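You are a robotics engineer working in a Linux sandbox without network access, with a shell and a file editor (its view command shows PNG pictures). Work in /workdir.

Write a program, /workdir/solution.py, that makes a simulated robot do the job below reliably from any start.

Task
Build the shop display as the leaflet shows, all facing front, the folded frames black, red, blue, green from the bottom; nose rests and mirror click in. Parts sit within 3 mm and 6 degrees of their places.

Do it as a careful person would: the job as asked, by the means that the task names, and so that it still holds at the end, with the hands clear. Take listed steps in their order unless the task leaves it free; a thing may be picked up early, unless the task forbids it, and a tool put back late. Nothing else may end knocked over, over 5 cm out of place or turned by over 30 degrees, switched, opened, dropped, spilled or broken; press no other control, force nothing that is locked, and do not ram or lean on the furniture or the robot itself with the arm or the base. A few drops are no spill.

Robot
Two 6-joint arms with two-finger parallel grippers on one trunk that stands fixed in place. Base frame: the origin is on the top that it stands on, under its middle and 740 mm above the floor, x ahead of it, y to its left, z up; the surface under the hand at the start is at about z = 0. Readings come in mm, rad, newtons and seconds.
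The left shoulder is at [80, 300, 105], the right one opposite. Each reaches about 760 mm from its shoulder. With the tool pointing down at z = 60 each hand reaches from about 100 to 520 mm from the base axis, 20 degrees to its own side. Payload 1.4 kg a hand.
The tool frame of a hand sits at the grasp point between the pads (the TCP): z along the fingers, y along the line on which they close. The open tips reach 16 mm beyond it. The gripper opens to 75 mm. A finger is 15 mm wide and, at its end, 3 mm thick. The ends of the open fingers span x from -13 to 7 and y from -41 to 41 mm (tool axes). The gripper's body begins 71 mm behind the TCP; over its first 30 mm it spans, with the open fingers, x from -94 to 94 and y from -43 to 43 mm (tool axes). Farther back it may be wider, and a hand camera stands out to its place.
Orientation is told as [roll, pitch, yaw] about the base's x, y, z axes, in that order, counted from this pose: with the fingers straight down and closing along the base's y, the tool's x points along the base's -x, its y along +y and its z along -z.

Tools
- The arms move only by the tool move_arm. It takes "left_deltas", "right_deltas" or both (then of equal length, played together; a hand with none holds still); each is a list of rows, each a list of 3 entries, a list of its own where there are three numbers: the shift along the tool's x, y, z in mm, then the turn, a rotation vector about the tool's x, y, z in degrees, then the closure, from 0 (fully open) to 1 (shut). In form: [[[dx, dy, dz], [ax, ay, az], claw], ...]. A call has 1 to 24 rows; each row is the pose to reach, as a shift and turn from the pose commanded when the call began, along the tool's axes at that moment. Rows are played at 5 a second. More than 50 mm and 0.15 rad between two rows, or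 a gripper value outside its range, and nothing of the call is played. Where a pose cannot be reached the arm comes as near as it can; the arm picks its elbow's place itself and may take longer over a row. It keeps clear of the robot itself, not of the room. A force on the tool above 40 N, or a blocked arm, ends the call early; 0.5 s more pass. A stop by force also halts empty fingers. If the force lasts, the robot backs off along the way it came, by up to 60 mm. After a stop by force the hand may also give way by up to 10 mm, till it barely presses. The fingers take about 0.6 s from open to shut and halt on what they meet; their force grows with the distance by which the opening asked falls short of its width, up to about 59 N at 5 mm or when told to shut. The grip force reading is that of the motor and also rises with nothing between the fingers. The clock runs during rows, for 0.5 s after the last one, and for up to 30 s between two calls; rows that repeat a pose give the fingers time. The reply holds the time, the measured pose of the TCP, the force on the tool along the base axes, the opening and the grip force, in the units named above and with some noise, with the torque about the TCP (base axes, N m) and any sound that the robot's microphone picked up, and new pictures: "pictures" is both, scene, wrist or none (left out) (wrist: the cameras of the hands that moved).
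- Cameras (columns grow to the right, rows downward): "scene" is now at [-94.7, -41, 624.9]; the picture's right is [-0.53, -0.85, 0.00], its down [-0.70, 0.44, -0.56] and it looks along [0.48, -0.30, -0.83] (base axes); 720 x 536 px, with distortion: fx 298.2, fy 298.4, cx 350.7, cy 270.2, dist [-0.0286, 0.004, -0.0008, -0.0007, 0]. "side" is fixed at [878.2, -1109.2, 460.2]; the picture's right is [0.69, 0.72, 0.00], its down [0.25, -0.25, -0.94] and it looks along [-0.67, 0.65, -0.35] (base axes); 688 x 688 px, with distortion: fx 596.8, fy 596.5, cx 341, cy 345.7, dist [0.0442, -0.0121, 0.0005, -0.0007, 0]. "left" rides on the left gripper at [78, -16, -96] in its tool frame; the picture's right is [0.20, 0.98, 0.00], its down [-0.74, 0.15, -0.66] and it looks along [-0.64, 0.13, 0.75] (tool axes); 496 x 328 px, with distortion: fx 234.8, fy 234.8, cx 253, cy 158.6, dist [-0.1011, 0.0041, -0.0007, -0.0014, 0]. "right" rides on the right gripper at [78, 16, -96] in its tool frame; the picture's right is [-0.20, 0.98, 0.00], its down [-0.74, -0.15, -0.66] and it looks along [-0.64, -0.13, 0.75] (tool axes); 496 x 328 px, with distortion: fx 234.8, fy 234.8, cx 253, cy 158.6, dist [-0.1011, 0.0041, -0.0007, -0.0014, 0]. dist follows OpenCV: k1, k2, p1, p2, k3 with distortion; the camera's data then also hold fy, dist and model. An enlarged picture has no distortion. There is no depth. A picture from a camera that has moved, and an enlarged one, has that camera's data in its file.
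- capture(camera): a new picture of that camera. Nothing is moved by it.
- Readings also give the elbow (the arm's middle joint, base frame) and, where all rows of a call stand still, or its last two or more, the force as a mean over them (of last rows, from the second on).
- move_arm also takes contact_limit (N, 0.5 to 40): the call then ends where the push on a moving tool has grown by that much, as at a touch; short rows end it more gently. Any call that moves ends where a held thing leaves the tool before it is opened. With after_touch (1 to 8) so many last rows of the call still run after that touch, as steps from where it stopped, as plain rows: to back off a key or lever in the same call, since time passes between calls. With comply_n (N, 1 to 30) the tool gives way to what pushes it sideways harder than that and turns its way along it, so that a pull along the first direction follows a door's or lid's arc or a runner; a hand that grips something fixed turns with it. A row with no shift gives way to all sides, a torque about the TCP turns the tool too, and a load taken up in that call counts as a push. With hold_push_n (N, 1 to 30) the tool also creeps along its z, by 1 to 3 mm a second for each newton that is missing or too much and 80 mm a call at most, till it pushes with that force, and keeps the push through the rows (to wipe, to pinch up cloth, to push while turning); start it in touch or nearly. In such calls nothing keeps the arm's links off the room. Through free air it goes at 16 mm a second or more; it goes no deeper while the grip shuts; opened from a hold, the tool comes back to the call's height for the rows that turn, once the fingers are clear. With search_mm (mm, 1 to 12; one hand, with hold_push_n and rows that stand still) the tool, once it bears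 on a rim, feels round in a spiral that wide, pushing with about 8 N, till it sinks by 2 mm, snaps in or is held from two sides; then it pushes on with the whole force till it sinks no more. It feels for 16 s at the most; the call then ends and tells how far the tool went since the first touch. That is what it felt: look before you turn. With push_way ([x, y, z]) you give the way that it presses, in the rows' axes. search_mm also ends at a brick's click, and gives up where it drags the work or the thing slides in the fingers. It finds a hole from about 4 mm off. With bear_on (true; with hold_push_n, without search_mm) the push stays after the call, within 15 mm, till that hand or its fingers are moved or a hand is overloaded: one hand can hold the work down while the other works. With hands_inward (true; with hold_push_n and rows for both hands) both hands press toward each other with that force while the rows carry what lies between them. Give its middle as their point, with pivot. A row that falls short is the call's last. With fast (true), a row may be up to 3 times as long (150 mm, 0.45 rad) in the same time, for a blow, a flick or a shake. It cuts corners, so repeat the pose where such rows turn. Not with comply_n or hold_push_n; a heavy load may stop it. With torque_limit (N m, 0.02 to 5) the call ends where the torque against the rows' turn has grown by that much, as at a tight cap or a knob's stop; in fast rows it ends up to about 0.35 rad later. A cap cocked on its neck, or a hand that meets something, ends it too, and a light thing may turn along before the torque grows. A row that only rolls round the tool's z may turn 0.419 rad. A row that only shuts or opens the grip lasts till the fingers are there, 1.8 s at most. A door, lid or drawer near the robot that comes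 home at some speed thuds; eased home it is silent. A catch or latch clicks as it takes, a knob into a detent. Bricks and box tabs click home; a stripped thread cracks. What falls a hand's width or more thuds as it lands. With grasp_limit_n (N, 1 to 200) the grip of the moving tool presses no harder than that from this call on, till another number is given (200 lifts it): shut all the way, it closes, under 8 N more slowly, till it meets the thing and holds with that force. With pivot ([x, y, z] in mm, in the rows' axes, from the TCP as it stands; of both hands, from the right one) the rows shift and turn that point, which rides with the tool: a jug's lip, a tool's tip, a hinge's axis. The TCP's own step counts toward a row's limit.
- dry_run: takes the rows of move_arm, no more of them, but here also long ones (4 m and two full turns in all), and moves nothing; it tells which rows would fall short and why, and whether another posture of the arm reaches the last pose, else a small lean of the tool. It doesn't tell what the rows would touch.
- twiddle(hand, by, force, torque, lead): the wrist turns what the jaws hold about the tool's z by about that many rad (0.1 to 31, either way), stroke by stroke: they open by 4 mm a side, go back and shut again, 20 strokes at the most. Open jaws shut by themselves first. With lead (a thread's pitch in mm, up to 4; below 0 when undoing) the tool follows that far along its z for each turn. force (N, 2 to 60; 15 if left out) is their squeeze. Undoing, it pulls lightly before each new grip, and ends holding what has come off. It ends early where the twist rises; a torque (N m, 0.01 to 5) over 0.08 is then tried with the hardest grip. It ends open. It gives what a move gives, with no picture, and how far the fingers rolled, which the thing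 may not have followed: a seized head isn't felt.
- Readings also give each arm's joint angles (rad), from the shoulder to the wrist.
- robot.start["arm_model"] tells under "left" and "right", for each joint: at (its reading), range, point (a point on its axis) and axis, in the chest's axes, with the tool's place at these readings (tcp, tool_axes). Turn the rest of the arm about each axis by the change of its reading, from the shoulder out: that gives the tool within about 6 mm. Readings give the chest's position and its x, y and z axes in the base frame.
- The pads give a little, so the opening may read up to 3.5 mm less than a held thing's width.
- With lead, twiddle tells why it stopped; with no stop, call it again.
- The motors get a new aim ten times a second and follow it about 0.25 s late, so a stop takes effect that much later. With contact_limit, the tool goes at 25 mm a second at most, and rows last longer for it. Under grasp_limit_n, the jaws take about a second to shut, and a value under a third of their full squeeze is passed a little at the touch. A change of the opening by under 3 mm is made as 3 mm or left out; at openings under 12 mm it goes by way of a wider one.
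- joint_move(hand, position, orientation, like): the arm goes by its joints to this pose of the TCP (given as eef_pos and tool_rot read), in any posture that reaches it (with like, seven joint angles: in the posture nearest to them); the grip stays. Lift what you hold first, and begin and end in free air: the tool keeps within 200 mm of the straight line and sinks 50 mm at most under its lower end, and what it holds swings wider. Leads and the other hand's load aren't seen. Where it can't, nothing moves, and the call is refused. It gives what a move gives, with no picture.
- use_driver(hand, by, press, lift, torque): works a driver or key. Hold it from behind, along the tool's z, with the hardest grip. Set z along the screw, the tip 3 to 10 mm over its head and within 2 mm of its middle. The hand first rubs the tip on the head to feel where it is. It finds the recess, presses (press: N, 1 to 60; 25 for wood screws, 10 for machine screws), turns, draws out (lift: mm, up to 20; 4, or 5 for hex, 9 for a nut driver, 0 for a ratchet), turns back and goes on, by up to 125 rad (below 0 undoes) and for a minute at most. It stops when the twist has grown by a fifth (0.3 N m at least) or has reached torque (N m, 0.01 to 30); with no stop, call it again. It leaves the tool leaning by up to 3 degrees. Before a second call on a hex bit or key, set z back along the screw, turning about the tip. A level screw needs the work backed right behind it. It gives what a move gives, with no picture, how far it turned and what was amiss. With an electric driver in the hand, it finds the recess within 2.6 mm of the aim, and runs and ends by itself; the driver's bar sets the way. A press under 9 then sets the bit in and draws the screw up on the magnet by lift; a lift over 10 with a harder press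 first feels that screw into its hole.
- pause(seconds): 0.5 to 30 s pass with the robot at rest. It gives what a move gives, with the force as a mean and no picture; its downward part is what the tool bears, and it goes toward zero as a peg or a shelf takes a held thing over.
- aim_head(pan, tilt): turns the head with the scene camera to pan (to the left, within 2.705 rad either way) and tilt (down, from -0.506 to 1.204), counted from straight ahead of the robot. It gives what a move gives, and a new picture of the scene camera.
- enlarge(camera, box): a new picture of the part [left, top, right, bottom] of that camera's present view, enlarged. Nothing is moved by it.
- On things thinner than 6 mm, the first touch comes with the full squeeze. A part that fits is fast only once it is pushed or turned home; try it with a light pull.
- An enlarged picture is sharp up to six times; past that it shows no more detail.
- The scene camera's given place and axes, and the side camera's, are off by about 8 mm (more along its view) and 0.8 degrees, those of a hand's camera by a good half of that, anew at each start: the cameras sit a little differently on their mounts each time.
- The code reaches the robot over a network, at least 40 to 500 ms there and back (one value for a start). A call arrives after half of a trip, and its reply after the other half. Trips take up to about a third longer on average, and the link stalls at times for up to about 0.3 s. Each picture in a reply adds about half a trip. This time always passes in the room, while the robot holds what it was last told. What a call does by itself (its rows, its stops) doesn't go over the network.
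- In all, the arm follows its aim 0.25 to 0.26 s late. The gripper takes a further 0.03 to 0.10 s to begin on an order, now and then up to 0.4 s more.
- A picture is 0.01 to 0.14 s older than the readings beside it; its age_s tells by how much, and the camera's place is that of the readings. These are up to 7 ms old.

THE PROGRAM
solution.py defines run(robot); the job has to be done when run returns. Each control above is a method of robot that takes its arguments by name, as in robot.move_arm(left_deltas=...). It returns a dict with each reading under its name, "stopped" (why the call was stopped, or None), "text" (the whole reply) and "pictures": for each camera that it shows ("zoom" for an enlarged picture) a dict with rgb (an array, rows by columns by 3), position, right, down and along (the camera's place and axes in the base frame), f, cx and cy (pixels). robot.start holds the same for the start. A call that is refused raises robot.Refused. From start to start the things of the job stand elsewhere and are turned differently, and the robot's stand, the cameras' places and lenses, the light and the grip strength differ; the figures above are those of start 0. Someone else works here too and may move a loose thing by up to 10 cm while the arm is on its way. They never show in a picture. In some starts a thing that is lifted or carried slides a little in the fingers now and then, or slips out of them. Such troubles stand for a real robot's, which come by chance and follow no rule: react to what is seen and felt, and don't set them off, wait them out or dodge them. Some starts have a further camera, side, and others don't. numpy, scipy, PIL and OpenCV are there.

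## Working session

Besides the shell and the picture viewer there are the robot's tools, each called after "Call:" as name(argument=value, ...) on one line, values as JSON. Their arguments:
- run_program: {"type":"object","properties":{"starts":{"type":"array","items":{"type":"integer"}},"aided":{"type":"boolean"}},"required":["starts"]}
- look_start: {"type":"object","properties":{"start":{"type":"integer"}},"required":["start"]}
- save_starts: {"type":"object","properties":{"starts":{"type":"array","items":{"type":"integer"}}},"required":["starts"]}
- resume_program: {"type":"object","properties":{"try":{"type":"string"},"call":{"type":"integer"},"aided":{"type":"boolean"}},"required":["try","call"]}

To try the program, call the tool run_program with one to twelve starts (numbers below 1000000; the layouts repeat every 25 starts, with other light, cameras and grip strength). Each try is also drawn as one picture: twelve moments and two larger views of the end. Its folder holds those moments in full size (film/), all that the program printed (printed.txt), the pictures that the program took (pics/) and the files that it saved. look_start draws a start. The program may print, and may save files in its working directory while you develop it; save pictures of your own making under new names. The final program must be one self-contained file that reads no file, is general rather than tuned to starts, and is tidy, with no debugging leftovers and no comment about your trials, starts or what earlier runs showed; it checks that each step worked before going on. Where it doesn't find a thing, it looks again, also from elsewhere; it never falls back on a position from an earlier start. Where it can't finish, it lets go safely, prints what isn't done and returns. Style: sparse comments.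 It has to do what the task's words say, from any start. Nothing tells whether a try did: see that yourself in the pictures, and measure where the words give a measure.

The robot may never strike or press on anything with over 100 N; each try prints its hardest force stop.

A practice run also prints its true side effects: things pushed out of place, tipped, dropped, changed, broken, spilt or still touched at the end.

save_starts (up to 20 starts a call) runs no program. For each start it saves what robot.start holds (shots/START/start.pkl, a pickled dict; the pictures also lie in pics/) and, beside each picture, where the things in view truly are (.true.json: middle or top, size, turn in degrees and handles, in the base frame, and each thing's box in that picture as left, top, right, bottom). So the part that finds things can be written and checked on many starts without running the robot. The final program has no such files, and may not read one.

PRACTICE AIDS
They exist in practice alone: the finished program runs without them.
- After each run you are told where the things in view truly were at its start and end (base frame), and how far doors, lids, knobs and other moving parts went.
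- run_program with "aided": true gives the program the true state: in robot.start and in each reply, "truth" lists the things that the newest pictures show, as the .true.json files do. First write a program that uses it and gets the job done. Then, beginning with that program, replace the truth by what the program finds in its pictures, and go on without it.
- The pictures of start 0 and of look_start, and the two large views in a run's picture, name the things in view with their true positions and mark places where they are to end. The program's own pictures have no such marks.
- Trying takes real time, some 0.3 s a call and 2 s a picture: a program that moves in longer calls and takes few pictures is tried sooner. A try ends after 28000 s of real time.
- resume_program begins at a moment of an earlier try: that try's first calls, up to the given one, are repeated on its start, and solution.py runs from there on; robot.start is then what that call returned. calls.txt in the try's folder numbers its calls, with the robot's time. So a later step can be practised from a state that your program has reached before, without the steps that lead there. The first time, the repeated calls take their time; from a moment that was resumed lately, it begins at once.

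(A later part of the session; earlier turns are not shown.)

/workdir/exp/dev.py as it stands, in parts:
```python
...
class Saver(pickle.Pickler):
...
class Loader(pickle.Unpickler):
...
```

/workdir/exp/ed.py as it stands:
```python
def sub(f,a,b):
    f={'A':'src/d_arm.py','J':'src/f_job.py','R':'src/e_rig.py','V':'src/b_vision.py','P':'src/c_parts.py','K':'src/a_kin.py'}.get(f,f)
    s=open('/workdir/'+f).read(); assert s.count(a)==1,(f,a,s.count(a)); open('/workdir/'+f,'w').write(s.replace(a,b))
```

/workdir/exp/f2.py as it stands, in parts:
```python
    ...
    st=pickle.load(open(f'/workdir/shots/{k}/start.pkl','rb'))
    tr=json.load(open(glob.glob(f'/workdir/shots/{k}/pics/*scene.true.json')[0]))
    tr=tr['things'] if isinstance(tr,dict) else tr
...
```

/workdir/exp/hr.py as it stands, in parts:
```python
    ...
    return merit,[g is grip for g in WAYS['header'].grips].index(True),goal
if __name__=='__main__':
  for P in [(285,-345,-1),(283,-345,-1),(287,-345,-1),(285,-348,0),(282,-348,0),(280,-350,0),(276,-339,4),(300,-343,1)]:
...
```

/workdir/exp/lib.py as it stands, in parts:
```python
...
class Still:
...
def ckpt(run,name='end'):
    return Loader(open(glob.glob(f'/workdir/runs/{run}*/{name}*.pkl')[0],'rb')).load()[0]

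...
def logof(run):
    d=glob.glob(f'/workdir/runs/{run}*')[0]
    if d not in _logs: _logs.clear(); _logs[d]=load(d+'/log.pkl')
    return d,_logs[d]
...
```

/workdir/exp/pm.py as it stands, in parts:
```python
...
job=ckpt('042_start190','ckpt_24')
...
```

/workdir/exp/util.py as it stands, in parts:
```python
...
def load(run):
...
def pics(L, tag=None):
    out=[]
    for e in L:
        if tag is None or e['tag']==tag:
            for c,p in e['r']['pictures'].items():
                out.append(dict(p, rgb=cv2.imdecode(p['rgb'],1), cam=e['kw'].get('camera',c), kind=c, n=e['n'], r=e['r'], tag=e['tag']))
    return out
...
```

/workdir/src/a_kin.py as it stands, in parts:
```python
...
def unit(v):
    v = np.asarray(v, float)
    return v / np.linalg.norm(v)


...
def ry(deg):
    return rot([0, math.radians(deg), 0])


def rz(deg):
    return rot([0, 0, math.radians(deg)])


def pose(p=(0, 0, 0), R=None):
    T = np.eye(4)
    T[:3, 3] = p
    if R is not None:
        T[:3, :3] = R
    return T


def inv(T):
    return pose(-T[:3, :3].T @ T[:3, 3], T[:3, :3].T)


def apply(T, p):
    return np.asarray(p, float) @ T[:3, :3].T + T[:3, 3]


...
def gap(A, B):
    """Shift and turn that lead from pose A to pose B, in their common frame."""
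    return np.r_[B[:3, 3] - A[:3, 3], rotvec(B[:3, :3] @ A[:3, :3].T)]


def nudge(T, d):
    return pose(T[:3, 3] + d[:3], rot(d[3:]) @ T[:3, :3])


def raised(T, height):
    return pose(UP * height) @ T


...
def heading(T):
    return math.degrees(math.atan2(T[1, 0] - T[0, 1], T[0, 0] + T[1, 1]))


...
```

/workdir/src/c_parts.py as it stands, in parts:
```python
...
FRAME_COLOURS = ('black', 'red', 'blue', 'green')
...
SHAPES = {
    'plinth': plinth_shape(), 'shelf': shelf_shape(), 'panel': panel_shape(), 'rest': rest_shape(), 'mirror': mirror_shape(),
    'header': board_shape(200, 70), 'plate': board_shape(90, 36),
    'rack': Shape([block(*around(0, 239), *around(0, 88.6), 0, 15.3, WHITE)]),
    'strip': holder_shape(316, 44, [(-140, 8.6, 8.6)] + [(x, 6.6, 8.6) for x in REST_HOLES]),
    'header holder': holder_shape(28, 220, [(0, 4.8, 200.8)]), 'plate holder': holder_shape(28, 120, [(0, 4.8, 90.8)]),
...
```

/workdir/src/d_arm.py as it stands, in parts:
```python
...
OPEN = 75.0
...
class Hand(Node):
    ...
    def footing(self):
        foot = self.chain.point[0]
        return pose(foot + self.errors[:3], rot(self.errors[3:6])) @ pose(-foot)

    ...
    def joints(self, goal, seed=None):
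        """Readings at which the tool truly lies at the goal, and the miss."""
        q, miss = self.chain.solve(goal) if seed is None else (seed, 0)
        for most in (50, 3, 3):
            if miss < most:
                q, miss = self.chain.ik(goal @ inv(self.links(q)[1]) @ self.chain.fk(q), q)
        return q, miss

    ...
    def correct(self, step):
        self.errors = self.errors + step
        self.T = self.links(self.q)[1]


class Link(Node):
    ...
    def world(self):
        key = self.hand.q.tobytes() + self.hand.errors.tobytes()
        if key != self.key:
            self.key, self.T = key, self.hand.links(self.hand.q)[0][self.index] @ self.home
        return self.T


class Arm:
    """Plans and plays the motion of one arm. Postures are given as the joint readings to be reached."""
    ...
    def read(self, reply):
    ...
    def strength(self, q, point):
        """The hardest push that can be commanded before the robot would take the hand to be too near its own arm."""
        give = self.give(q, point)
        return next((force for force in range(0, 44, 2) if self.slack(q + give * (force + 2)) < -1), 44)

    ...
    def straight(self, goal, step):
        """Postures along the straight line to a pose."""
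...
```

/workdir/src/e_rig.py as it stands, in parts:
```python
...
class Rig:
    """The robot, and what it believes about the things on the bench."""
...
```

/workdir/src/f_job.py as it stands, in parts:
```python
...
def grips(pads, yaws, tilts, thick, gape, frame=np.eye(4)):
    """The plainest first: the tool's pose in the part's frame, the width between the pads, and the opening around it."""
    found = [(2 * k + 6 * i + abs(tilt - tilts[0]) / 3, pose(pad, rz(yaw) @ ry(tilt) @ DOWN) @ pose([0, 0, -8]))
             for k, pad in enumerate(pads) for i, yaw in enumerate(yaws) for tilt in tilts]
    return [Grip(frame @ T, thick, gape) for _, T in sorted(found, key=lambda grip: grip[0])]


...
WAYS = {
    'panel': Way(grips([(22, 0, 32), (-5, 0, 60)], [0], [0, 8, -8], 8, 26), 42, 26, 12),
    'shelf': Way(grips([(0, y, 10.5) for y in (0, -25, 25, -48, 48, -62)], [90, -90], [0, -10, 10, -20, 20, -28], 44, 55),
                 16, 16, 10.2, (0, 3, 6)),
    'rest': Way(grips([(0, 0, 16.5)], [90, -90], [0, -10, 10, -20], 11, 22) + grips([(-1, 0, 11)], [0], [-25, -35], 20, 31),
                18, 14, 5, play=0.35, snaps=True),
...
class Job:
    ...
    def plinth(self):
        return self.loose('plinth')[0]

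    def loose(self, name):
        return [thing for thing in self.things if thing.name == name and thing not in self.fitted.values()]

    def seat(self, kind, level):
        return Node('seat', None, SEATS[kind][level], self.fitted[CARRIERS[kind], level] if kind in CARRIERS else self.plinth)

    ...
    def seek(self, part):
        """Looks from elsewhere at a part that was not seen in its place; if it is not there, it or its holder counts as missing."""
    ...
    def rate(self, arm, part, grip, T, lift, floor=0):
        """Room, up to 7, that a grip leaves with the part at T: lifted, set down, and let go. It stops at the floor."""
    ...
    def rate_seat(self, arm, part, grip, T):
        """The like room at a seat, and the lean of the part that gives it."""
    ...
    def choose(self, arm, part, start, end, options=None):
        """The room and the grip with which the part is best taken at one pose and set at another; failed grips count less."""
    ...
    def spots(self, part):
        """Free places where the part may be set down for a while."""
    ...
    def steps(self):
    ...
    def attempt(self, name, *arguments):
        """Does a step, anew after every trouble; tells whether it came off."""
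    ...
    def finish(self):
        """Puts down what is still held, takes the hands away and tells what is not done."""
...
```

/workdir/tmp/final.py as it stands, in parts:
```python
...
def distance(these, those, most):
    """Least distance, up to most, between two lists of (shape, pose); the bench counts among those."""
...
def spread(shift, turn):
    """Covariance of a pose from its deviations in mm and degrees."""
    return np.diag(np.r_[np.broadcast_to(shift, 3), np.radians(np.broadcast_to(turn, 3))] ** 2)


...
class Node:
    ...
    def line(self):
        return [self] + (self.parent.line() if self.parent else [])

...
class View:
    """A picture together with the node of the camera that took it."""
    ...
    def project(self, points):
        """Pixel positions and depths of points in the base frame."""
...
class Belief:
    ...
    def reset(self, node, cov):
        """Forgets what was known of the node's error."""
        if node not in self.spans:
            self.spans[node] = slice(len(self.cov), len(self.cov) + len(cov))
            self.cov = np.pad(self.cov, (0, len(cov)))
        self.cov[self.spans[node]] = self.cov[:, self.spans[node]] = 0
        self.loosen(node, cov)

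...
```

```bash
cd /workdir/exp && cat ed.py && python - <<'EOF'
from ed import sub
sub('J',"PARKED = {'right': np.array([-1.0, 0,","PARKED = {'right': np.array([-1.25, 0,")
sub('A',"        chain, rng = self.arm.chain, np.random.default_rng(0)\n","        chain, rng = self.arm.chain, self.arm.dice\n")
sub('A',"        self.width, self.load, self.hold = OPEN, None, None\n","        self.width, self.load, self.hold = OPEN, None, None\n        self.dice = np.random.default_rng(0)\n")
EOF
grep -n "KITS" -A12 ../src/c_parts.py | tail -30; cat dev.py | tail -60; python - <<'EOF'
from pm import *
for t in job.things: 
    r=t.line()[-1]; print(t.name, r.name, r.T[:3,3].round(1), round(heading(r.T),1), t.shape.middle.round(1))
import json,glob
print(open(glob.glob('/workdir/shots/3/**/*scene*.true.json',recursive=True)[0]).read()[:1500])
EOF
```

```text
def sub(f,a,b):
    f={'A':'src/d_arm.py','J':'src/f_job.py','R':'src/e_rig.py','V':'src/b_vision.py','P':'src/c_parts.py','K':'src/a_kin.py'}.get(f,f)
    s=open('/workdir/'+f).read(); assert s.count(a)==1,(f,a,s.count(a)); open('/workdir/'+f,'w').write(s.replace(a,b))
105:KITS = {
106-    'plinth': [('plinth', 0, 0, 20)],
107-    'rack': [('rack', 0, 0, 0), ('panel', -2, 28, 16), ('panel', -2, -28, 16)],
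108-    'strip': [('strip', 0, 0, 0), ('mirror', -140, 0, 13.3)] + [('rest', x, 0, 13.3) for x in REST_HOLES],
109-    'header': [('header holder', 0, 0, 0), ('header', 0, 0, 3)],
110-    'plate': [('plate holder', 0, 0, 0), ('plate', 0, 0, 3)],
111-}
112-
113-
114-# ---------------------------------------------------------------- the robot's own body
115-
116-def finger_shape(s):
117-    """In the tool's axes, with the pad at y = 0."""
def play(self, aims, **o):
    try: _play(self, aims, **o)
    finally:
        if 'robot' in LOG: LOG['robot'].note('aims', side=self.side, aims=np.array(aims), q=self.q, sag=self.sag, drag=self.drag.copy(), by=sys._getframe(1).f_code.co_name, goal=sys._getframe(1).f_locals.get('q'))
Arm.play = play
def learn(self, views, shown, focus=None):
    if 'robot' in LOG:
        with open('state_%04d.pkl' % LOG['robot'].n, 'wb') as f: self.focus = focus; Saver(f).dump((self, views, shown))
    t = time.process_time()
    fit = _learn(self, views, shown, focus)
    if 'robot' in LOG:
        say('  look %.1fs' % (time.process_time() - t), ' '.join('%s:%d/%d' % (b.name[:6], 100 * fit.firmness(b), fit.laid(b)) for b in fit.support if fit.laid(b) > 10))
        ims = []
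        for v in views:
            im = v.rgb.copy()
            for m in fit.marks:
                if m.view is v:
                    for p, g in zip(v.project(apply(m.body.world(), m.local()))[0], getattr(m, 'good', [1] * len(m.edge))):
                        cv2.circle(im, tuple(np.round(p * 16).astype(int).tolist()), 12, (0, 255, 255) if g else (255, 0, 255), -1, cv2.LINE_AA, 4)
            ims.append(cv2.resize(im, (int(im.shape[1] * 480 / im.shape[0]), 480), interpolation=cv2.INTER_CUBIC))
        cv2.imwrite('look_%04d.jpg' % LOG['robot'].n, np.hstack(ims)[:, :, ::-1])
    return fit
Rig.learn = learn

class Saver(pickle.Pickler):
    def persistent_id(self, o):
        if isinstance(o, type) and globals().get(o.__name__) is o: return 'class', o.__name__
        if isinstance(o, Logged): return 'robot', ''
        if isinstance(o, Fit): return 'big', ''
        if isinstance(o, np.ndarray) and o.ndim == 3 and o.shape[0] > 200 and o.shape[1] > 200 and o.shape[2] == 3: return 'big', ''
        if isinstance(o, Shape):
            for k, s in SHAPES.items():
                if s is o: return 'shape', k
class Loader(pickle.Unpickler):
    def persistent_load(self, p):
        return {'class': lambda: globals()[p[1]], 'robot': lambda: LOG.get('robot'), 'shape': lambda: SHAPES[p[1]], 'big': lambda: None}[p[0]]()

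def run(robot):
    import traceback
    cfg = json.load(open('/workdir/dev.json'))
    robot = LOG['robot'] = Logged(robot)
    if cfg.get('from') and robot.start.get('clock', 1) > 0:
        job, first, robot.n = Loader(open(cfg['from'], 'rb')).load()
        if cfg.get('patch'): exec(cfg['patch'])
    else:
        job, first = Job(robot), 0
    try:
        for k, step in list(enumerate(job.steps()))[first:cfg.get('stop', 99)] + [(None, None)]:
            k = cfg.get('stop', 99) if k is None else k
            with open('ckpt_%02d_call%d.pkl' % (k, robot.n), 'wb') as f: Saver(f).dump((job, k, robot.n))
            if step is None: break
            say('==', k, *step)
            exec(cfg.get('hooks', {}).get(str(k), ''))
            if not job.attempt(*step):
                say('note', 'GAVE UP'); print('gave up'); break
        if cfg.get('stop', 99) == 99: job.finish()
    except Exception:
        say(traceback.format_exc())
        print('failed')
    with open('end.pkl', 'wb') as f: Saver(f).dump((job, None, robot.n))
strip strip [286.8  99.7   0.1] 1.1 [0.  0.  6.6]
mirror plinth [ 322.8 -331.6   -0.4] 1.2 [-6.5  0.  91.9]
rest plinth [ 322.8 -331.6   -0.4] 1.2 [0.  0.  6.5]
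rest plinth [ 322.8 -331.6   -0.4] 1.2 [0.  0.  6.5]
rest plinth [ 322.8 -331.6   -0.4] 1.2 [0.  0.  6.5]
rest plinth [ 322.8 -331.6   -0.4] 1.2 [0.  0.  6.5]
plinth plinth [ 322.8 -331.6   -0.4] 1.2 [  0.   0. -10.]
rack rack [ 303.8 -525.7    0.3] 1.2 [0.  0.  7.6]
panel plinth [ 322.8 -331.6   -0.4] 1.2 [ 0.   0.  74.5]
panel plinth [ 322.8 -331.6   -0.4] 1.2 [ 0.   0.  74.5]
header holder header [124.5 -63.7   0. ] 1.1 [0.  0.  6.6]
header plinth [ 322.8 -331.6   -0.4] 1.2 [ 0.  0. 35.]
plate holder plate [ 136.9 -684.6   -0.1] 1.1 [0.  0.  6.6]
plate plinth [ 322.8 -331.6   -0.4] 1.2 [ 0.  0. 18.]
shelf plinth [ 322.8 -331.6   -0.4] 1.2 [0.  0.  5.2]
shelf plinth [ 322.8 -331.6   -0.4] 1.2 [0.  0.  5.2]
shelf plinth [ 322.8 -331.6   -0.4] 1.2 [0.  0.  5.2]
shelf plinth [ 322.8 -331.6   -0.4] 1.2 [0.  0.  5.2]
black plinth [ 322.8 -331.6   -0.4] 1.2 [-12.4   0.   21. ]
red plinth [ 322.8 -331.6   -0.4] 1.2 [-12.4   0.   19.4]
blue plinth [ 322.8 -331.6   -0.4] 1.2 [-12.4   0.   22.8]
green plinth [ 322.8 -331.6   -0.4] 1.2 [-12.4   0.   21. ]
{"time_s": 0.0, "things": [{"name": "display plinth", "centre": [308.0, -345.0, 10.0], "size": [240.0, 290.0, 20.0], "yaw": 87.0, "tilt": 0, "foot_top_z": [0.0, 20.0], "box": [311, 201, 455, 322]}, {"name": "stepped side panel", "centre": [283.0, -558.0, 91.0], "size": [8.0, 254.0, 173.0], "yaw": 90.0, "tilt": 0, "foot_top_z": [4.0, 177.0], "box": [445, 200, 516, 260]}, {"name": "stepped side panel", "centre": [283.0, -502.0, 91.0], "size": [8.0, 254.0, 173.0], "yaw": 90.0, "tilt": 0, "foot_top_z": [4.0, 177.0], "box": [443, 210, 495, 269]}, {"name": "display shelf", "centre": [413.0, -79.0, 6.0], "size": [192.0, 44.0, 11.0], "yaw": 92.0, "tilt": 0, "foot_top_z": [0.0, 11.0], "box": [220, 245, 301, 295]}, {"name": "new square frame",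 "centre": [183.0, -691.0, 21.0], "size": [137.0, 13.0, 43.0], "yaw": 75.0, "tilt": 0, "foot_top_z": [0.0, 43.0], "box": [499, 220, 545, 239]}, {"name": "display shelf", "centre": [328.0, -63.0, 6.0], "size": [192.0, 44.0, 11.0], "yaw": 91.0, "tilt": 0, "foot_top_z": [0.0, 11.0], "box": [223, 272, 311, 327]}, {"name": "new oval frame", "centre": [421.0, -715.0, 20.0], "size": [137.0, 13.0, 40.0], "yaw": 113.0, "tilt": 0, "foot_top_z": [0.0, 40.0], "box": [452, 161, 475, 190]}, {"name": "display shelf", "centre": [255.0, -45.0, 6.0], "size": [192.0, 44.0, 11.0], "yaw": 94.0, "tilt": 0, "foot_top_z": [0.0, 11.0], "box": [226, 297, 318, 361]}, {"name": "new round frame", "centre": [237.0, -717.0, 23.0], "size": [137.0, 13.0, 47.0], "yaw": 91.0, "tilt
```

Call:
save_starts(starts=[12,13,14,15,16,17,18,19,20,21,22,23,24])

```text
shots/12: start.pkl, pics/000_scene.true.json, pics/000_right.true.json, pics/000_left.true.json, pics/000_side.true.json
shots/13: start.pkl, pics/000_scene.true.json, pics/000_right.true.json, pics/000_left.true.json, pics/000_side.true.json
shots/14: start.pkl, pics/000_scene.true.json, pics/000_right.true.json, pics/000_left.true.json, pics/000_side.true.json
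shots/15: start.pkl, pics/000_scene.true.json, pics/000_right.true.json, pics/000_left.true.json, pics/000_side.true.json
shots/16: start.pkl, pics/000_scene.true.json, pics/000_right.true.json, pics/000_left.true.json, pics/000_side.true.json
shots/17: start.pkl, pics/000_scene.true.json, pics/000_right.true.json, pics/000_left.true.json, pics/000_side.true.json
shots/18: start.pkl, pics/000_scene.true.json, pics/000_right.true.json, pics/000_left.true.json, pics/000_side.true.json
shots/19: start.pkl, pics/000_scene.true.json, pics/000_right.true.json, pics/000_left.true.json, pics/000_side.true.json
shots/20: start.pkl, pics/000_scene.true.json, pics/000_right.true.json, pics/000_left.true.json, pics/000_side.true.json
shots/21: start.pkl, pics/000_scene.true.json, pics/000_right.true.json, pics/000_left.true.json, pics/000_side.true.json
shots/22: start.pkl, pics/000_scene.true.json, pics/000_right.true.json, pics/000_left.true.json, pics/000_side.true.json
shots/23: start.pkl, pics/000_scene.true.json, pics/000_right.true.json, pics/000_left.true.json, pics/000_side.true.json
shots/24: start.pkl, pics/000_scene.true.json, pics/000_right.true.json, pics/000_left.true.json, pics/000_side.true.json
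```

```bash
cd /workdir/exp && python - <<'EOF'
from pm import *
np.set_printoptions(suppress=True,precision=2,linewidth=200)
for d in sorted(glob.glob('/workdir/runs/04[0-6]_start*')):
    if not glob.glob(d+'/ckpt_04*'): continue
    j=ckpt(d.split('/')[-1],'ckpt_03'); h=j.right.hand
    r=j.loose('rack')[0].world(); G=h.footing()@pose(h.chain.point[0],rz(math.degrees(h.errors[6])))@pose(-h.chain.point[0]); r2=inv(G)@r
    P=j.plinth.parent.T; P2=inv(G)@P
    print(d[-12:],h.errors[:3],np.degrees(h.errors[3:7]),'rack',r[:2,3],'%.1f'%heading(r),'->',r2[:2,3],'%.1f'%heading(r2),'plinth',P[:2,3],'%.1f'%heading(P),P2[:2,3],'%.1f'%heading(P2))
EOF
```

```text
040_start162 [ 1.03 -1.19 -2.19] [ 0.1  -0.63 -0.1  -0.2 ] rack [ 269.75 -532.32] -0.2 -> [ 269.25 -530.14] 0.1 plinth [ 284.92 -321.92] -6.0 [ 283.3  -319.66] -5.7
040_start163 [-0.14 -1.15 -0.24] [-0.   -1.22 -0.09 -0.21] rack [ 279.39 -534.61] -0.8 -> [ 279.37 -532.3 ] -0.5 plinth [ 298.5  -351.81] -1.0 [ 297.5 -349.4] -0.7
040_start164 [ 0.52 -2.42 -0.7 ] [-0.13 -0.9  -0.16 -0.5 ] rack [ 277.35 -527.98] 0.1 -> [ 278.37 -522.94] 0.8 plinth [ 293.01 -309.24] -5.0 [ 291.52 -304.03] -4.3
040_start165 [-2.33 -1.44  0.45] [ 0.05 -0.22  0.19  0.51] rack [ 301.11 -527.87] 0.9 -> [ 300.41 -529.43] 0.2 plinth [ 322.26 -304.24] -3.1 [ 324.28 -306.08] -3.8
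040_start166 [-1.62 -0.29  0.76] [ 0.11 -0.39  0.44  1.08] rack [ 288.65 -528.85] 0.7 -> [ 283.7  -534.67] -0.8 plinth [ 282.43 -312.82] 4.8 [ 283.19 -318.56] 3.3
040_start167 [-0.83 -1.12 -1.31] [-0.05 -0.92  0.05  0.06] rack [ 289.57 -528.45] 0.4 -> [ 288.94 -527.69] 0.3 plinth [ 303.55 -314.93] -3.7 [ 303.31 -314.2 ] -3.8
040_start168 [-2.38  0.22 -0.99] [ 0.13 -0.88  0.55  1.58] rack [ 297.68 -526.2 ] 1.3 -> [ 290.47 -535.32] -0.8 plinth [ 294.99 -322.21] 1.8 [ 295.37 -331.37] -0.4
040_start169 [ 0.75  0.64 -1.2 ] [-0.09 -1.51  0.09  0.53] rack [ 275.75 -535.29] -0.3 -> [ 270.67 -538.15] -0.9 plinth [ 304.34 -304.82] -0.4 [ 301.76 -308.  ] -1.0
040_start170 [ 2.   -1.05 -1.57] [ 0.03 -0.99 -0.01  0.05] rack [ 276.73 -530.06] -0.3 -> [ 273.45 -529.21] -0.4 plinth [ 302.  -319.6] 3.3 [ 298.87 -318.76] 3.3
040_start171 [1.34 1.45 0.31] [-0.08 -0.79 -0.04 -0.04] rack [ 275.22 -529.85] -0.6 -> [ 273.3  -530.91] -0.5 plinth [ 293.29 -319.51] 1.7 [ 291.07 -320.54] 1.7
040_start172 [-0.6   0.53  0.3 ] [ 0.03 -0.3   0.16  0.4 ] rack [ 304.42 -527.65] 0.9 -> [ 302.43 -530.6 ] 0.3 plinth [ 298.44 -315.97] 6.3 [ 298.52 -318.87] 5.8
040_start173 [-1.58 -0.72  0.36] [-0.22 -0.57  0.1   0.38] rack [ 294.4  -521.01] 1.1 -> [ 293.46 -522.02] 0.6 plinth [ 284.07 -317.88] -4.8 [ 284.84 -318.8 ] -5.3
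041_start175 [ 0.88 -0.27 -1.  ] [-0.13 -0.89 -0.43 -1.2 ] rack [ 279.31 -533.72] -1.1 -> [ 284.03 -526.99] 0.6 plinth [ 314.74 -329.04] -1.6 [ 313.58 -321.37] 0.1
041_start176 [ 2.8  -0.79 -2.67] [-0.33 -0.85 -0.4  -1.16] rack [ 259.93 -533.66] -1.3 -> [ 262.43 -527.08] 0.3 plinth [ 291.83 -348.88] -1.7 [ 289.31 -341.49] -0.2
041_start177 [ 0.42  0.56 -1.  ] [-0.18 -0.95 -0.18 -0.49] rack [ 279.65 -530.33] -0.3 -> [ 280.85 -528.09] 0.3 plinth [ 267.81 -322.25] -4.1 [ 266.56 -320.16] -3.4
041_start178 [ 0.17  1.22 -0.19] [-0.01 -0.93 -0.16 -0.53] rack [ 289.44 -530.25] -0.5 -> [ 290.96 -528.71] 0.2 plinth [ 314.61 -345.53] -3.9 [ 313.9 -343.7] -3.2
041_start179 [-1.34  0.4  -0.86] [ 0.05 -0.65  0.12  0.34] rack [ 298.85 -526.92] 0.8 -> [ 297.59 -529.34] 0.3 plinth [ 313.07 -310.29] -2.0 [ 313.58 -312.83] -2.5
041_start180 [ 0.12  1.86 -0.06] [-0.06 -0.78  0.03  0.14] rack [ 291.11 -530.37] 0.1 -> [ 289.45 -532.8 ] -0.1 plinth [ 300.   -319.64] -4.9 [ 298.92 -322.1 ] -5.1
041_start181 [ 0.2  -0.14 -1.06] [-0.04 -0.74 -0.07 -0.22] rack [ 283.21 -533.09] -0.3 -> [ 283.35 -531.77] -0.0 plinth [ 304.21 -328.08] 1.6 [ 303.31 -326.66] 1.9
041_start182 [-0.01  0.6   0.6 ] [ 0.1  -0.82  0.26  0.82] rack [ 291.27 -532.  ] 0.4 -> [ 285.95 -536.98] -0.7 plinth [ 290.17 -323.52] 6.7 [ 288.75 -328.52] 5.6
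041_start183 [ 0.61  0.55 -0.48] [-0.03 -0.85 -0.22 -0.58] rack [ 286.61 -533.05] -0.6 -> [ 288.27 -530.39] 0.2 plinth [ 301.99 -325.84] -2.7 [ 300.75 -322.99] -1.9
041_start184 [ 1.07  1.6  -1.42] [-0.13 -0.52 -0.11 -0.33] rack [ 281.99 -528.74] -0.2 -> [ 282.11 -528.48] 0.2 plinth [ 264.55 -329.74] -1.6 [ 263.14 -329.63] -1.1
041_start185 [1.98 1.45 0.33] [-0.01 -0.82 -0.33 -1.03] rack [ 272.85 -533.59] -1.5 -> [ 275.44 -529.97] -0.1 plinth [ 269.08 -342.73] 2.0 [ 267.13 -339.25] 3.4
041_start186 [ 0.43 -0.69  0.17] [-0.12 -1.23  0.04  0.12] rack [ 287.53 -529.55] 0.4 -> [ 285.04 -529.34] 0.2 plinth [ 286.09 -344.58] -0.3 [ 284.1  -344.37] -0.5
042_start187 [ 0.85 -1.29 -0.97] [ 0.12 -0.53 -0.05 -0.07] rack [ 270.56 -531.9 ] 0.0 -> [ 269.6 -530.3] 0.1 plinth [ 284.76 -321.32] -5.8 [ 283.36 -319.7 ] -5.7
042_start188 [ 1.06 -0.6  -0.55] [ 0.01 -1.   -0.03 -0.01] rack [ 281.22 -532.48] -0.5 -> [ 279.18 -531.74] -0.5 plinth [ 299.61 -349.54] -0.7 [ 297.43 -348.79] -0.7
042_start189 [ 0.69 -2.04 -1.15] [-0.05 -0.85 -0.23 -0.7 ] rack [ 276.19 -528.99] -0.2 -> [ 278.2  -523.38] 0.8 plinth [ 293.04 -310.34] -5.3 [ 291.5  -304.49] -4.3
042_start190 [-1.95  1.26  0.18] [ 0.13 -0.33  0.17  0.47] rack [ 301.46 -525.04] 0.9 -> [ 300.5  -529.14] 0.2 plinth [ 322.68 -301.27] -3.1 [ 324.21 -305.62] -3.7
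042_start191 [-0.86  0.15  1.2 ] [ 0.03 -0.5   0.4   0.94] rack [ 288.41 -528.67] 0.6 -> [ 283.3  -534.11] -0.7 plinth [ 282.75 -312.63] 4.7 [ 282.67 -318.  ] 3.4
042_start192 [0.05 0.22 0.38] [-0.1  -0.68  0.07  0.18] rack [ 291.57 -526.42] 0.6 -> [ 289.74 -527.54] 0.3 plinth [ 304.93 -312.78] -3.6 [ 304.04 -313.96] -3.8
042_start193 [-2.15  0.02 -0.27] [ 0.17 -0.92  0.48  1.4 ] rack [ 296.73 -527.46] 1.1 -> [ 290.21 -535.38] -0.8 plinth [ 294.93 -323.42] 1.5 [ 295.13 -331.4 ] -0.4
042_start194 [ 0.01  2.62 -2.01] [-0.07 -1.62  0.19  0.67] rack [ 276.45 -532.65] 0.0 -> [ 271.05 -538.37] -0.8 plinth [ 303.77 -302.  ] -0.1 [ 301.81 -308.16] -1.0
042_start195 [ 1.6  -1.19 -0.61] [ 0.05 -1.2   0.02  0.2 ] rack [ 277.92 -529.75] -0.2 -> [ 274.05 -529.47] -0.4 plinth [ 302.62 -319.3 ] 3.5 [ 299.56 -319.12] 3.3
042_start196 [1.2  0.42 0.02] [-0.   -0.62 -0.06 -0.22] rack [ 274.44 -532.07] -0.8 -> [ 273.66 -531.45] -0.6 plinth [ 293.38 -321.83] 1.4 [ 291.57 -321.11] 1.7
042_start197 [-2.58  1.31  1.04] [-0.01 -0.31  0.13  0.22] rack [ 301.93 -527.73] 0.7 -> [ 302.8  -530.47] 0.3 plinth [ 296.59 -316.04] 6.1 [ 298.72 -318.75] 5.8
042_start198 [-1.04 -0.6   0.8 ] [-0.19 -0.77  0.13  0.41] rack [ 295.68 -521.38] 1.1 -> [ 293.77 -522.76] 0.6 plinth [ 285.28 -318.18] -4.8 [ 285.26 -319.47] -5.3
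```

```bash
cd /workdir/exp && cat ../src/run.txt && cat > mock.py <<'EOF'
"""Plays the whole job with perfect sight and motion, to find where the planner fails."""
from lib import *
import sys,time,json,io
np.set_printoptions(suppress=True,precision=1,linewidth=200)
NOTES=[]
def say(self,*a):
    if a[0] in('trouble','relay') or a[0]=='plan' and a[2]<3.5: NOTES.append('%s:'%(STEP,)+' '.join(('%.1f'%x if isinstance(x,float) else str(x)) for x in a))
Job.say=say
class Good:
    def share(s,*a): return 1
    def firmness(s,*a): return 1
def put(arm,q):
    arm.hand.q=np.clip(q,arm.chain.low,arm.chain.high); arm.hand.correct(0); arm.aim=arm.q
def grip(arm,width,force=None):
    arm.width=min(max(width,0),OPEN); arm.opening=max(arm.width,THICK[0]-0.5) if force else arm.width
    for f,s in zip(arm.fingers,(1,-1)): f.T=pose([0,s*arm.opening/2,0])
def tug(arm,goal,force,twist):
    L=sys._getframe(1).f_locals; base=L['base']; rest=L['rest']
    d=(unit(rest)*rng.uniform(3,11)+rng.normal(0,1.5,6))*np.array([1,1,0,0,0,1/170])
    put(arm,arm.hand.joints(nudge(base.T,d)@L['hold'],arm.q)[0]); base.T=nudge(base.T,d)
    base.T=nudge(base.T,-gap(L['before'],arm.hand.T)*[1,1,0,0,0,0])
THICK=[0]; _grasp=Job.grasp
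def grasp(self,arm,part,g):
    if g: THICK[0]=g.thick
    _grasp(self,arm,part,g)
    part.T=pose([0,0,8])@pose(rng.normal(0,[0.8,0,0.8]),ry(rng.normal(0,1.0)))@pose([0,0,-8])@part.T
def trim(arm,goal,*a,**k):
    put(arm,arm.hand.joints(goal,arm.q)[0]); return True
def push(arm,f,p):
    if arm.strength(arm.q,p)>=NEED: arm.rig.heard+='snap'
def mocked():
    Rig.call=lambda s,*a,**k:{}
    Rig.picture=lambda s,*a,**k:None
    Rig.learn=Rig.look=lambda s,*a,**k:Good()
    Rig.latest=Good()
    Arm.sync=Arm.settle=lambda *a,**k:None
    Arm.follow=lambda s,path: put(s,path[-1]+rng.normal(0,0.002,6))
    Arm.slide=lambda s,goal,step=3: put(s,s.straight(goal,step)[-1])
    Arm.trim=trim; Arm.dip=lambda s,a: put(s,s.q+np.eye(6)[1]*a); Arm.grip=grip; Arm.push=push; Arm.tug=tug
    Job.confirm=lambda *a:True; Job.grasp=grasp; Job.explore=explore
def explore(job):
    for bodies,place in job.missing:
        root=bodies[0].line()[-1]
        if not place: root.T=LAY[root.name].pop()
        job.belief.reset(root,spread(1,1)); job.things+=bodies
    job.missing=[]
def layout(k):
    th={}
    for f in glob.glob(f'/workdir/shots/{k}/pics/*scene.true.json'):
        th=json.load(open(f))['things']
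    S=pose([rng.uniform(-22,20),rng.uniform(-6,6),0])@pose([60,-300,0],rz(rng.normal(0,0.7)))@pose([-60,300,0])
    L={'rack':[pose([285,-530,0])],'strip':[pose([270,95,0])],'header':[pose([115,-65,0])],'plate':[pose([115,-685,0])],'shelf':[]}
    fr=list(FRAME_COLOURS)
    for t in th:
        T=pose([*t['centre'][:2],0],rz(t['yaw']-90))
        if 'plinth' in t['name']: L['plinth']=[T@pose([*rng.normal(0,3,2),0],rz(rng.normal(0,1)))]
        if 'shelf' in t['name']: L['shelf'].append(T)
        if 'frame' in t['name']: L[fr.pop(0)]=[T@pose([4.3,0,0])]
    assert not fr and len(L['shelf'])==4,(k,fr)
    if rng.random()<0.4:
        i=rng.integers(4)
        for _ in range(50):
            T=nudge(L['shelf'][i],np.r_[rng.uniform(-70,70,2),0,0,0,rng.normal(0,0.15)])
            O=[(SHAPES['shelf'],raised(o,20)) for j,o in enumerate(L['shelf']) if j!=i]+[(SHAPES['plinth'],raised(L['plinth'][0],35)),(SHAPES['strip'],raised(L['strip'][0],20)),(SHAPES['header holder'],raised(L['header'][0],20))]
            if distance([(SHAPES['shelf'],raised(T,20))],O,10)>5 and T[0,3]<460: L['shelf'][i]=T; break
    return {n:[S@T for T in v] for n,v in L.items()}
import copy
ERR=[(j.right.hand.errors,j.left.hand.errors) for d in sorted(glob.glob('/workdir/runs/042_start*')) for j in [ckpt(d.split('/')[-1],'ckpt_03')]]
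JOB0=Job(Still(0)); JOB0.rig.wide={}; JOB0.rig.latest=None; del JOB0.rig.latest
mocked()
def play(seed,hook=None):
    global rng,LAY,STEP,NEED
    rng=np.random.default_rng(seed); NOTES.clear(); t=time.process_time(); NEED=rng.uniform(12,24)
    f=io.BytesIO(); JOB0.rig.robot=None; Saver(f).dump(JOB0); f.seek(0); job=Loader(f).load(); job.rig.robot=Still
    for arm,e in zip(job.rig.arms,ERR[rng.integers(len(ERR))]): arm.hand.correct(e-arm.hand.errors)
    LAY=layout(seed%25); P=LAY['plinth'][0]; ok=True
    with contextlib.redirect_stdout(io.StringIO()):
        for step in job.steps():
            STEP=''.join(map(str,step[1:3])) if step[0]=='install' else step[0]
            if hook: hook(job,step)
            if not job.attempt(*step): ok=False; break
        job.finish()
    Q=job.plinth.parent.T
    print(seed,seed%25,'ok ' if ok else 'FAIL','%.0f %.0f %.1f -> %.0f %.0f %.1f'%(*P[:2,3],heading(P),*Q[:2,3],heading(Q)),'%.0fs'%(time.process_time()-t),' | '.join(dict.fromkeys(NOTES)),flush=True)
    return job
if __name__=='__main__':
    for seed in range(*map(int,sys.argv[1:])): play(seed)
EOF
(timeout 500 python mock.py 0 6 2 & timeout 500 python mock.py 1 6 2; wait)
```

```text
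def run(robot):
    job = Job(robot)
    all(job.attempt(*step) for step in job.steps())
    job.finish()
0 0 ok  297 -328 0.6 -> 301 -338 1.9 34s stage:relay 7.0 [ 215. -130.    0.] 90.0
1 1 ok  299 -337 1.2 -> 299 -337 1.2 38s stage:relay 7.0 [ 215. -130.    0.] 90.0 | stage:relay 7.0 [215. -79.   0.] 90.0
3 3 ok  318 -351 -3.5 -> 318 -351 -3.5 30s 
2 2 ok  288 -323 -2.0 -> 297 -337 0.6 38s stage:relay 7.0 [ 245. -130.    0.] 90.0
4 4 ok  321 -325 -4.0 -> 318 -338 0.9 41s stage:relay 7.0 [ 245. -130.    0.] 90.0 | stage:relay 7.0 [245. -79.   0.] 90.0
5 5 ok  294 -320 -5.0 -> 302 -338 1.3 54s shelf2:relay 5.7 [235. -55.   0.] 0.0 | stage:relay 7.0 [ 215. -130.    0.] 90.0 | stage:relay 7.0 [215. -79.   0.] 90.0
```

```bash
cd /workdir/exp && export OMP_NUM_THREADS=1 OPENBLAS_NUM_THREADS=1 && (python mock.py 6 86 2 > ../tmp/m0.txt 2>&1 & python mock.py 7 86 2 > ../tmp/m1.txt 2>&1; wait)
```

```text
Still running in the background as job /tmp/bash_jobs.1000/8c417598a0a0 (pid 8964).
```

```bash
cd /workdir && cat tmp/m0.txt tmp/m1.txt | sed 's/stage:relay 7.0 [^|]*|\?/S /g' | sort -n | cut -c1-260
```

```text
6 6 ok  298 -327 2.5 -> 298 -327 2.5 40s S  S 
7 7 ok  292 -327 7.0 -> 300 -337 3.8 47s S  S 
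8 8 ok  288 -328 -2.7 -> 302 -342 0.7 37s S 
9 9 ok  268 -323 0.1 -> 295 -339 2.3 40s S  S 
10 10 ok  289 -341 4.7 -> 294 -341 3.1 48s S  S 
11 11 ok  287 -350 -1.3 -> 295 -351 0.5 37s 
12 12 ok  282 -320 -6.2 -> 296 -340 0.7 38s S 
13 13 ok  315 -340 1.0 -> 315 -340 1.0 39s stage:relay 6.8 [ 245. -130.    0.] 90.0 | S 
14 14 ok  312 -308 -4.7 -> 311 -340 1.2 35s S 
15 15 ok  301 -310 -2.9 -> 305 -336 1.1 39s 
16 16 ok  262 -309 4.9 -> 285 -331 5.0 55s shelf2:plan shelf 2.7 [391.3 -45.    0. ] | shelf2:relay 7.0 [235. -55.   0.] 0.0 | S  S 
17 17 ok  301 -327 -6.2 -> 301 -339 -0.0 44s S  S 
18 18 ok  280 -326 3.0 -> 296 -342 2.5 47s S  S 
19 19 ok  297 -300 -0.1 -> 302 -336 2.7 36s stage:relay 6.0 [ 215. -130.    0.] 90.0
20 20 ok  291 -320 3.4 -> 299 -336 2.4 41s S 
21 21 ok  306 -327 0.9 -> 306 -327 0.9 47s stage:relay 6.0 [ 245. -130.    0.] 90.0 | stage:relay 6.7 [245. -79.   0.] 90.0
22 22 ok  259 -310 8.3 -> 283 -329 6.0 58s shelf2:plan shelf 2.3 [422.  -39.4   0. ] | shelf2:relay 7.0 [235. -55.   0.] 0.0 | S  S 
23 23 ok  256 -327 -5.1 -> 285 -340 1.5 54s shelf2:plan shelf 1.9 [411.2 -70.7   0. ] | shelf2:relay 7.0 [265. -55.   0.] 0.0 | stage:relay 5.6 [ 215. -130.    0.] 90.0 | S 
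24 24 ok  288 -325 8.5 -> 301 -344 2.3 44s stage:relay 6.8 [ 215. -130.    0.] 90.0 | S 
25 0 ok  306 -322 -0.5 -> 307 -337 0.9 34s S 
26 1 ok  293 -338 0.6 -> 293 -338 0.6 38s S  S 
27 2 ok  255 -322 -2.3 -> 287 -338 2.6 47s shelf2:plan shelf 2.1 [395.5 -51.4   0. ] | shelf2:relay 7.0 [235. -55.   0.] 0.0 | S 
28 3 ok  321 -350 -4.0 -> 321 -350 -4.0 31s 
29 4 ok  301 -315 -3.0 -> 304 -334 1.4 45s S  S 
30 5 ok  283 -322 -3.8 -> 297 -339 0.3 43s S  S 
31 6 ok  312 -321 2.8 -> 312 -321 2.8 40s S 
32 7 ok  273 -321 6.0 -> 299 -343 2.1 38s S  S 
33 8 ok  317 -330 -2.5 -> 317 -330 -2.5 36s S  S 
34 9 ok  254 -327 -0.2 -> 284 -337 2.3 47s S  stage:relay 6.9 [215. -79.   0.] 90.0
35 10 ok  294 -334 5.0 -> 300 -342 3.3 42s stage:relay 6.8 [ 245. -130.    0.] 90.0 | S 
36 11 ok  302 -342 -0.2 -> 302 -342 -0.2 42s S 
37 12 ok  281 -322 -6.9 -> 301 -344 1.0 29s S 
38 13 ok  312 -343 1.7 -> 312 -343 1.7 36s S 
39 14 ok  286 -316 -3.9 -> 299 -338 0.9 32s S 
40 15 ok  324 -316 -3.3 -> 325 -337 1.6 30s 
41 16 ok  267 -313 1.9 -> 288 -334 2.6 50s shelf2:plan shelf 2.0 [402.3 -52.9   0. ] | shelf2:relay 7.0 [265. -55.   0.] 0.0 | S  S 
42 17 ok  310 -320 -5.7 -> 310 -341 1.3 36s S 
43 18 FAIL 268 -327 -0.2 -> 301 -343 1.6 23s plate0:plan plate 0.5 [  84.5 -682.2    3. ] | plate0:trouble no grip reaches the plate
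44 19 ok  309 -292 -0.4 -> 306 -327 3.9 36s stage:relay 6.8 [ 215. -130.    0.] 90.0
45 20 ok  320 -314 4.6 -> 320 -314 4.6 32s 
46 21 ok  286 -321 0.7 -> 301 -339 0.6 38s S  S 
47 22 ok  277 -329 4.6 -> 300 -344 1.5 38s S  S 
48 23 ok  276 -321 -6.5 -> 296 -339 1.7 44s S  S 
49 24 ok  282 -326 8.4 -> 300 -339 3.9 35s stage:relay 6.7 [ 215. -130.    0.] 90.0
50 0 ok  317 -312 1.9 -> 316 -336 1.3 32s S 
51 1 ok  298 -351 1.6 -> 298 -351 1.6 36s S  stage:relay 6.9 [215. -79.   0.] 90.0
52 2 ok  274 -327 -3.6 -> 298 -339 0.9 43s S  S 
53 3 ok  301 -339 -2.5 -> 301 -339 -2.5 36s stage:relay 6.9 [ 215. -130.    0.] 90.0
54 4 ok  287 -316 -3.3 -> 303 -339 1.4 45s S  S 
55 5 ok  281 -321 -7.0 -> 297 -339 0.2 45s S  S 
56 6 ok  329 -319 4.3 -> 329 -319 4.3 29s 
57 7 ok  300 -327 5.7 -> 300 -327 5.7 63s shelf2:plan shelf 2.9 [425.9 -64.2   0. ] | shelf2:relay 5.5 [265. -55.   0.] 0.0 | stage:relay 6.9 [ 245. -130.    0.] 90.0 | S 
58 8 ok  285 -325 -2.4 -> 296 -340 1.5 39s S 
59 9 ok  247 -335 -2.7 -> 277 -338 0.7 58s shelf2:plan shelf 0.5 [395.6 -72.5   0. ] | shelf2:relay 7.0 [314.5 -80.6   0. ] -5.7 | S  S 
60 10 ok  259 -333 4.9 -> 290 -338 3.0 53s S 
61 11 ok  288 -345 0.4 -> 295 -346 0.8 45s 
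62 12 ok  309 -325 -8.7 -> 310 -338 -0.3 38s S 
63 13 ok  291 -339 1.1 -> 291 -339 1.1 47s S  S 
64 14 ok  285 -312 -4.1 -> 301 -343 1.9 35s S 
65 15 ok  299 -308 -3.9 -> 303 -340 2.2 31s 
66 16 ok  259 -315 5.1 -> 286 -333 4.8 43s S  stage:relay 6.8 [215. -79.   0.] 90.0
67 17 ok  302 -314 -2.3 -> 303 -341 1.7 38s S  S 
68 18 ok  296 -321 2.2 -> 301 -336 1.3 46s S  S 
69 19 ok  329 -298 -1.7 -> 330 -336 3.5 31s S 
70 20 ok  296 -308 5.0 -> 303 -338 2.9 34s S 
71 21 ok  313 -315 0.9 -> 313 -334 2.3 34s stage:relay 6.8 [ 245. -130.    0.] 90.0 | stage:relay 6.9 [245. -79.   0.] 90.0
72 22 ok  266 -324 6.1 -> 293 -339 3.5 54s shelf2:relay 7.0 [265. -55.   0.] 0.0 | S 
73 23 ok  268 -328 -5.8 -> 298 -341 0.8 39s stage:relay 6.8 [ 215. -130.    0.] 90.0 | S 
74 24 ok  292 -326 9.6 -> 299 -339 3.0 50s shelf2:plan shelf 3.4 [438.8 -68.9   0. ] | shelf2:relay 5.7 [348.  -52.9   0. ] -8.6 | stage:relay 6.0 [ 245. -130.    0.] 90.0 | S 
75 0 ok  322 -319 1.4 -> 322 -319 1.4 27s 
76 1 ok  315 -336 2.2 -> 315 -336 2.2 39s S  S 
77 2 ok  260 -323 -2.5 -> 287 -336 1.7 51s shelf2:plan shelf 2.6 [401.2 -52.1   0. ] | shelf2:relay 7.0 [235. -55.   0.] 0.0 | S 
78 3 ok  307 -339 -1.8 -> 307 -339 -1.8 33s 
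79 4 ok  319 -320 -1.5 -> 320 -335 0.9 35s S  S 
80 5 ok  281 -322 -5.7 -> 301 -340 0.7 39s S  S 
81 6 ok  322 -316 4.0 -> 322 -316 4.0 38s S 
82 7 ok  270 -323 5.2 -> 298 -341 1.6 37s S  S 
83 8 ok  306 -327 -3.3 -> 305 -340 1.7 39s S 
84 9 FAIL 272 -324 0.4 -> 300 -344 1.3 83s shelf2:plan shelf 0.5 [173.4 -35.4   0. ] | shelf2:trouble no grip reaches the shelf
85 10 ok  274 -338 4.2 -> 300 -342 3.8 33s S 
```

```bash
cd /workdir/exp && cat > mk1.py <<'EOF'
from mock import *
def h43(job,step):
    if step[:2]==('install','plate'):
        p=job.loose('plate')[0]; arm=job.right; seat=job.seat('plate',0).world()
        for g in WAYS['plate'].grips[:8]:
            q=arm.hand.joints(p.world()@g.T)[0]
            print('%.1f %.1f'%(job.rate_seat(arm,p,g,seat)[0],job.rate(arm,p,g,p.world(),20)),why(arm,q,16,but=[p]),file=sys.stderr)
        raise SystemExit
def h84(job,step):
    if step[:3]==('install','shelf',2):
        arm=job.right; seat=job.seat('shelf',2).world()
        print('spare',job.spare['shelf'].world()[:3,3],file=sys.stderr)
        for p in job.loose('shelf'):
            print(p.world()[:3,3],heading(p.world()),job.choose(arm,p,p.world(),seat)[0],job.choose(arm,p,p.world(),job.seat('shelf',3).world())[0],[(s.world()[:2,3],round(heading(s.world())),round(job.choose(arm,p,s.world(),seat)[0],1),[round(job.choose(a,p,p.world(),s.world())[0],1) for a in job.rig.arms]) for s in job.spots(p)],file=sys.stderr)
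        raise SystemExit
play(int(sys.argv[1]),globals()['h'+sys.argv[1]])
EOF
python mk1.py 43 & python mk1.py 84; wait
```

```text
spare [262.6 -66.9   0. ]
7.0 -6.4 m0.33(J4) f2-behind:-2.1 hand-behind:9.2 f2-plate holder:10.7 f1-plate holder:10.7
7.0 -4.3 m0.39(J4) f2-behind:-1.6 hand-behind:9.7 f2-plate holder:10.7 f1-plate holder:10.7
7.0 -7.5 m0.47(J1) f2-behind:-2.4 f2-plate holder:8.9 f1-plate holder:8.9 hand-behind:10.2
7.0 -6.6 m0.06(J4) f2-behind:-2.5 hand-behind:-0.2 f2-plate holder:9.9 f1-plate holder:9.9
7.0 -5.4 m0.48(J1) f2-behind:-1.8 f2-plate holder:9.3 f1-plate holder:9.3 hand-behind:10.7
7.0 -5.8 m0.15(J4) f2-behind:-1.9 hand-behind:0.3 f2-plate holder:9.5 f1-plate holder:9.5
7.0 -470.2 m0.00(J6) f1-behind:-0.3 f2-plate holder:6.2 f2-behind:8.0 f1-plate holder:11.9
7.0 -8.9 m0.48(J1) f2-behind:-2.7 hand-behind:7.9 f2-plate holder:8.6 f1-plate holder:8.6
[173.4 -35.4   0. ] -1.3009875710557202 0.5 0.5 [(array([416.5, -57.9]), 7, 7.0, [0.5, np.float64(1.0)]), (array([335.6, -68. ]), -4, 7.0, [0.5, np.float64(1.0)])]
[262.6 -66.9   0. ] 2.730494684439468 7.0 7.0 [(array([235., -55.]), 0, 7.0, [7.0, 7.0]), (array([265., -55.]), 0, 7.0, [7.0, 7.0]), (array([416.5, -57.9]), 7, 7.0, [7.0, 7.0]), (array([335.6, -68. ]), -4, 7.0, [7.0, 7.0])]
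```

```bash
cd /workdir/exp && cat > lf.py <<'EOF'
from lib import *
ims=[]
for k,run in ((1,'041_start176'),(15,'042_start190')):
    j=ckpt(run,'ckpt_03'); H=j.loose('plate holder')[0].world(); print(H[:3,3],heading(H))
    d,L=logof(run)
    p=[p for p in pics(L[:1]) if p['kind']=='scene'][0]
    v=View(p,j.rig.head); im=cv2.resize(v.rgb,None,fx=3,fy=3,interpolation=cv2.INTER_CUBIC)
    for T,c in ((np.eye(4),(255,0,0)),(H@pose([-115-20,685,0]),(0,0,255))):
        for a,b in (((90,-430,0),(90,-1000,0)),((90,-430,0),(-70,-430,270)),((-70,-430,270),(-70,-1000,270)),((-70,-430,270),(-250,-430,0))):
            uv=v.project(apply(T,np.linspace(a,b,30)))[0]*3+1
            cv2.polylines(im,[uv.astype(np.int32)],False,c,1,cv2.LINE_AA)
    ims.append(im[500:1300,1300:2160])
cv2.imwrite('/workdir/tmp/lf.png',np.hstack(ims)[:,:,::-1])
EOF
python lf.py
```

```text
[  86.25 -686.04    0.  ] -1.3919493718820637
[ 133.83 -683.65   -0.  ] 0.7926879450027974
```

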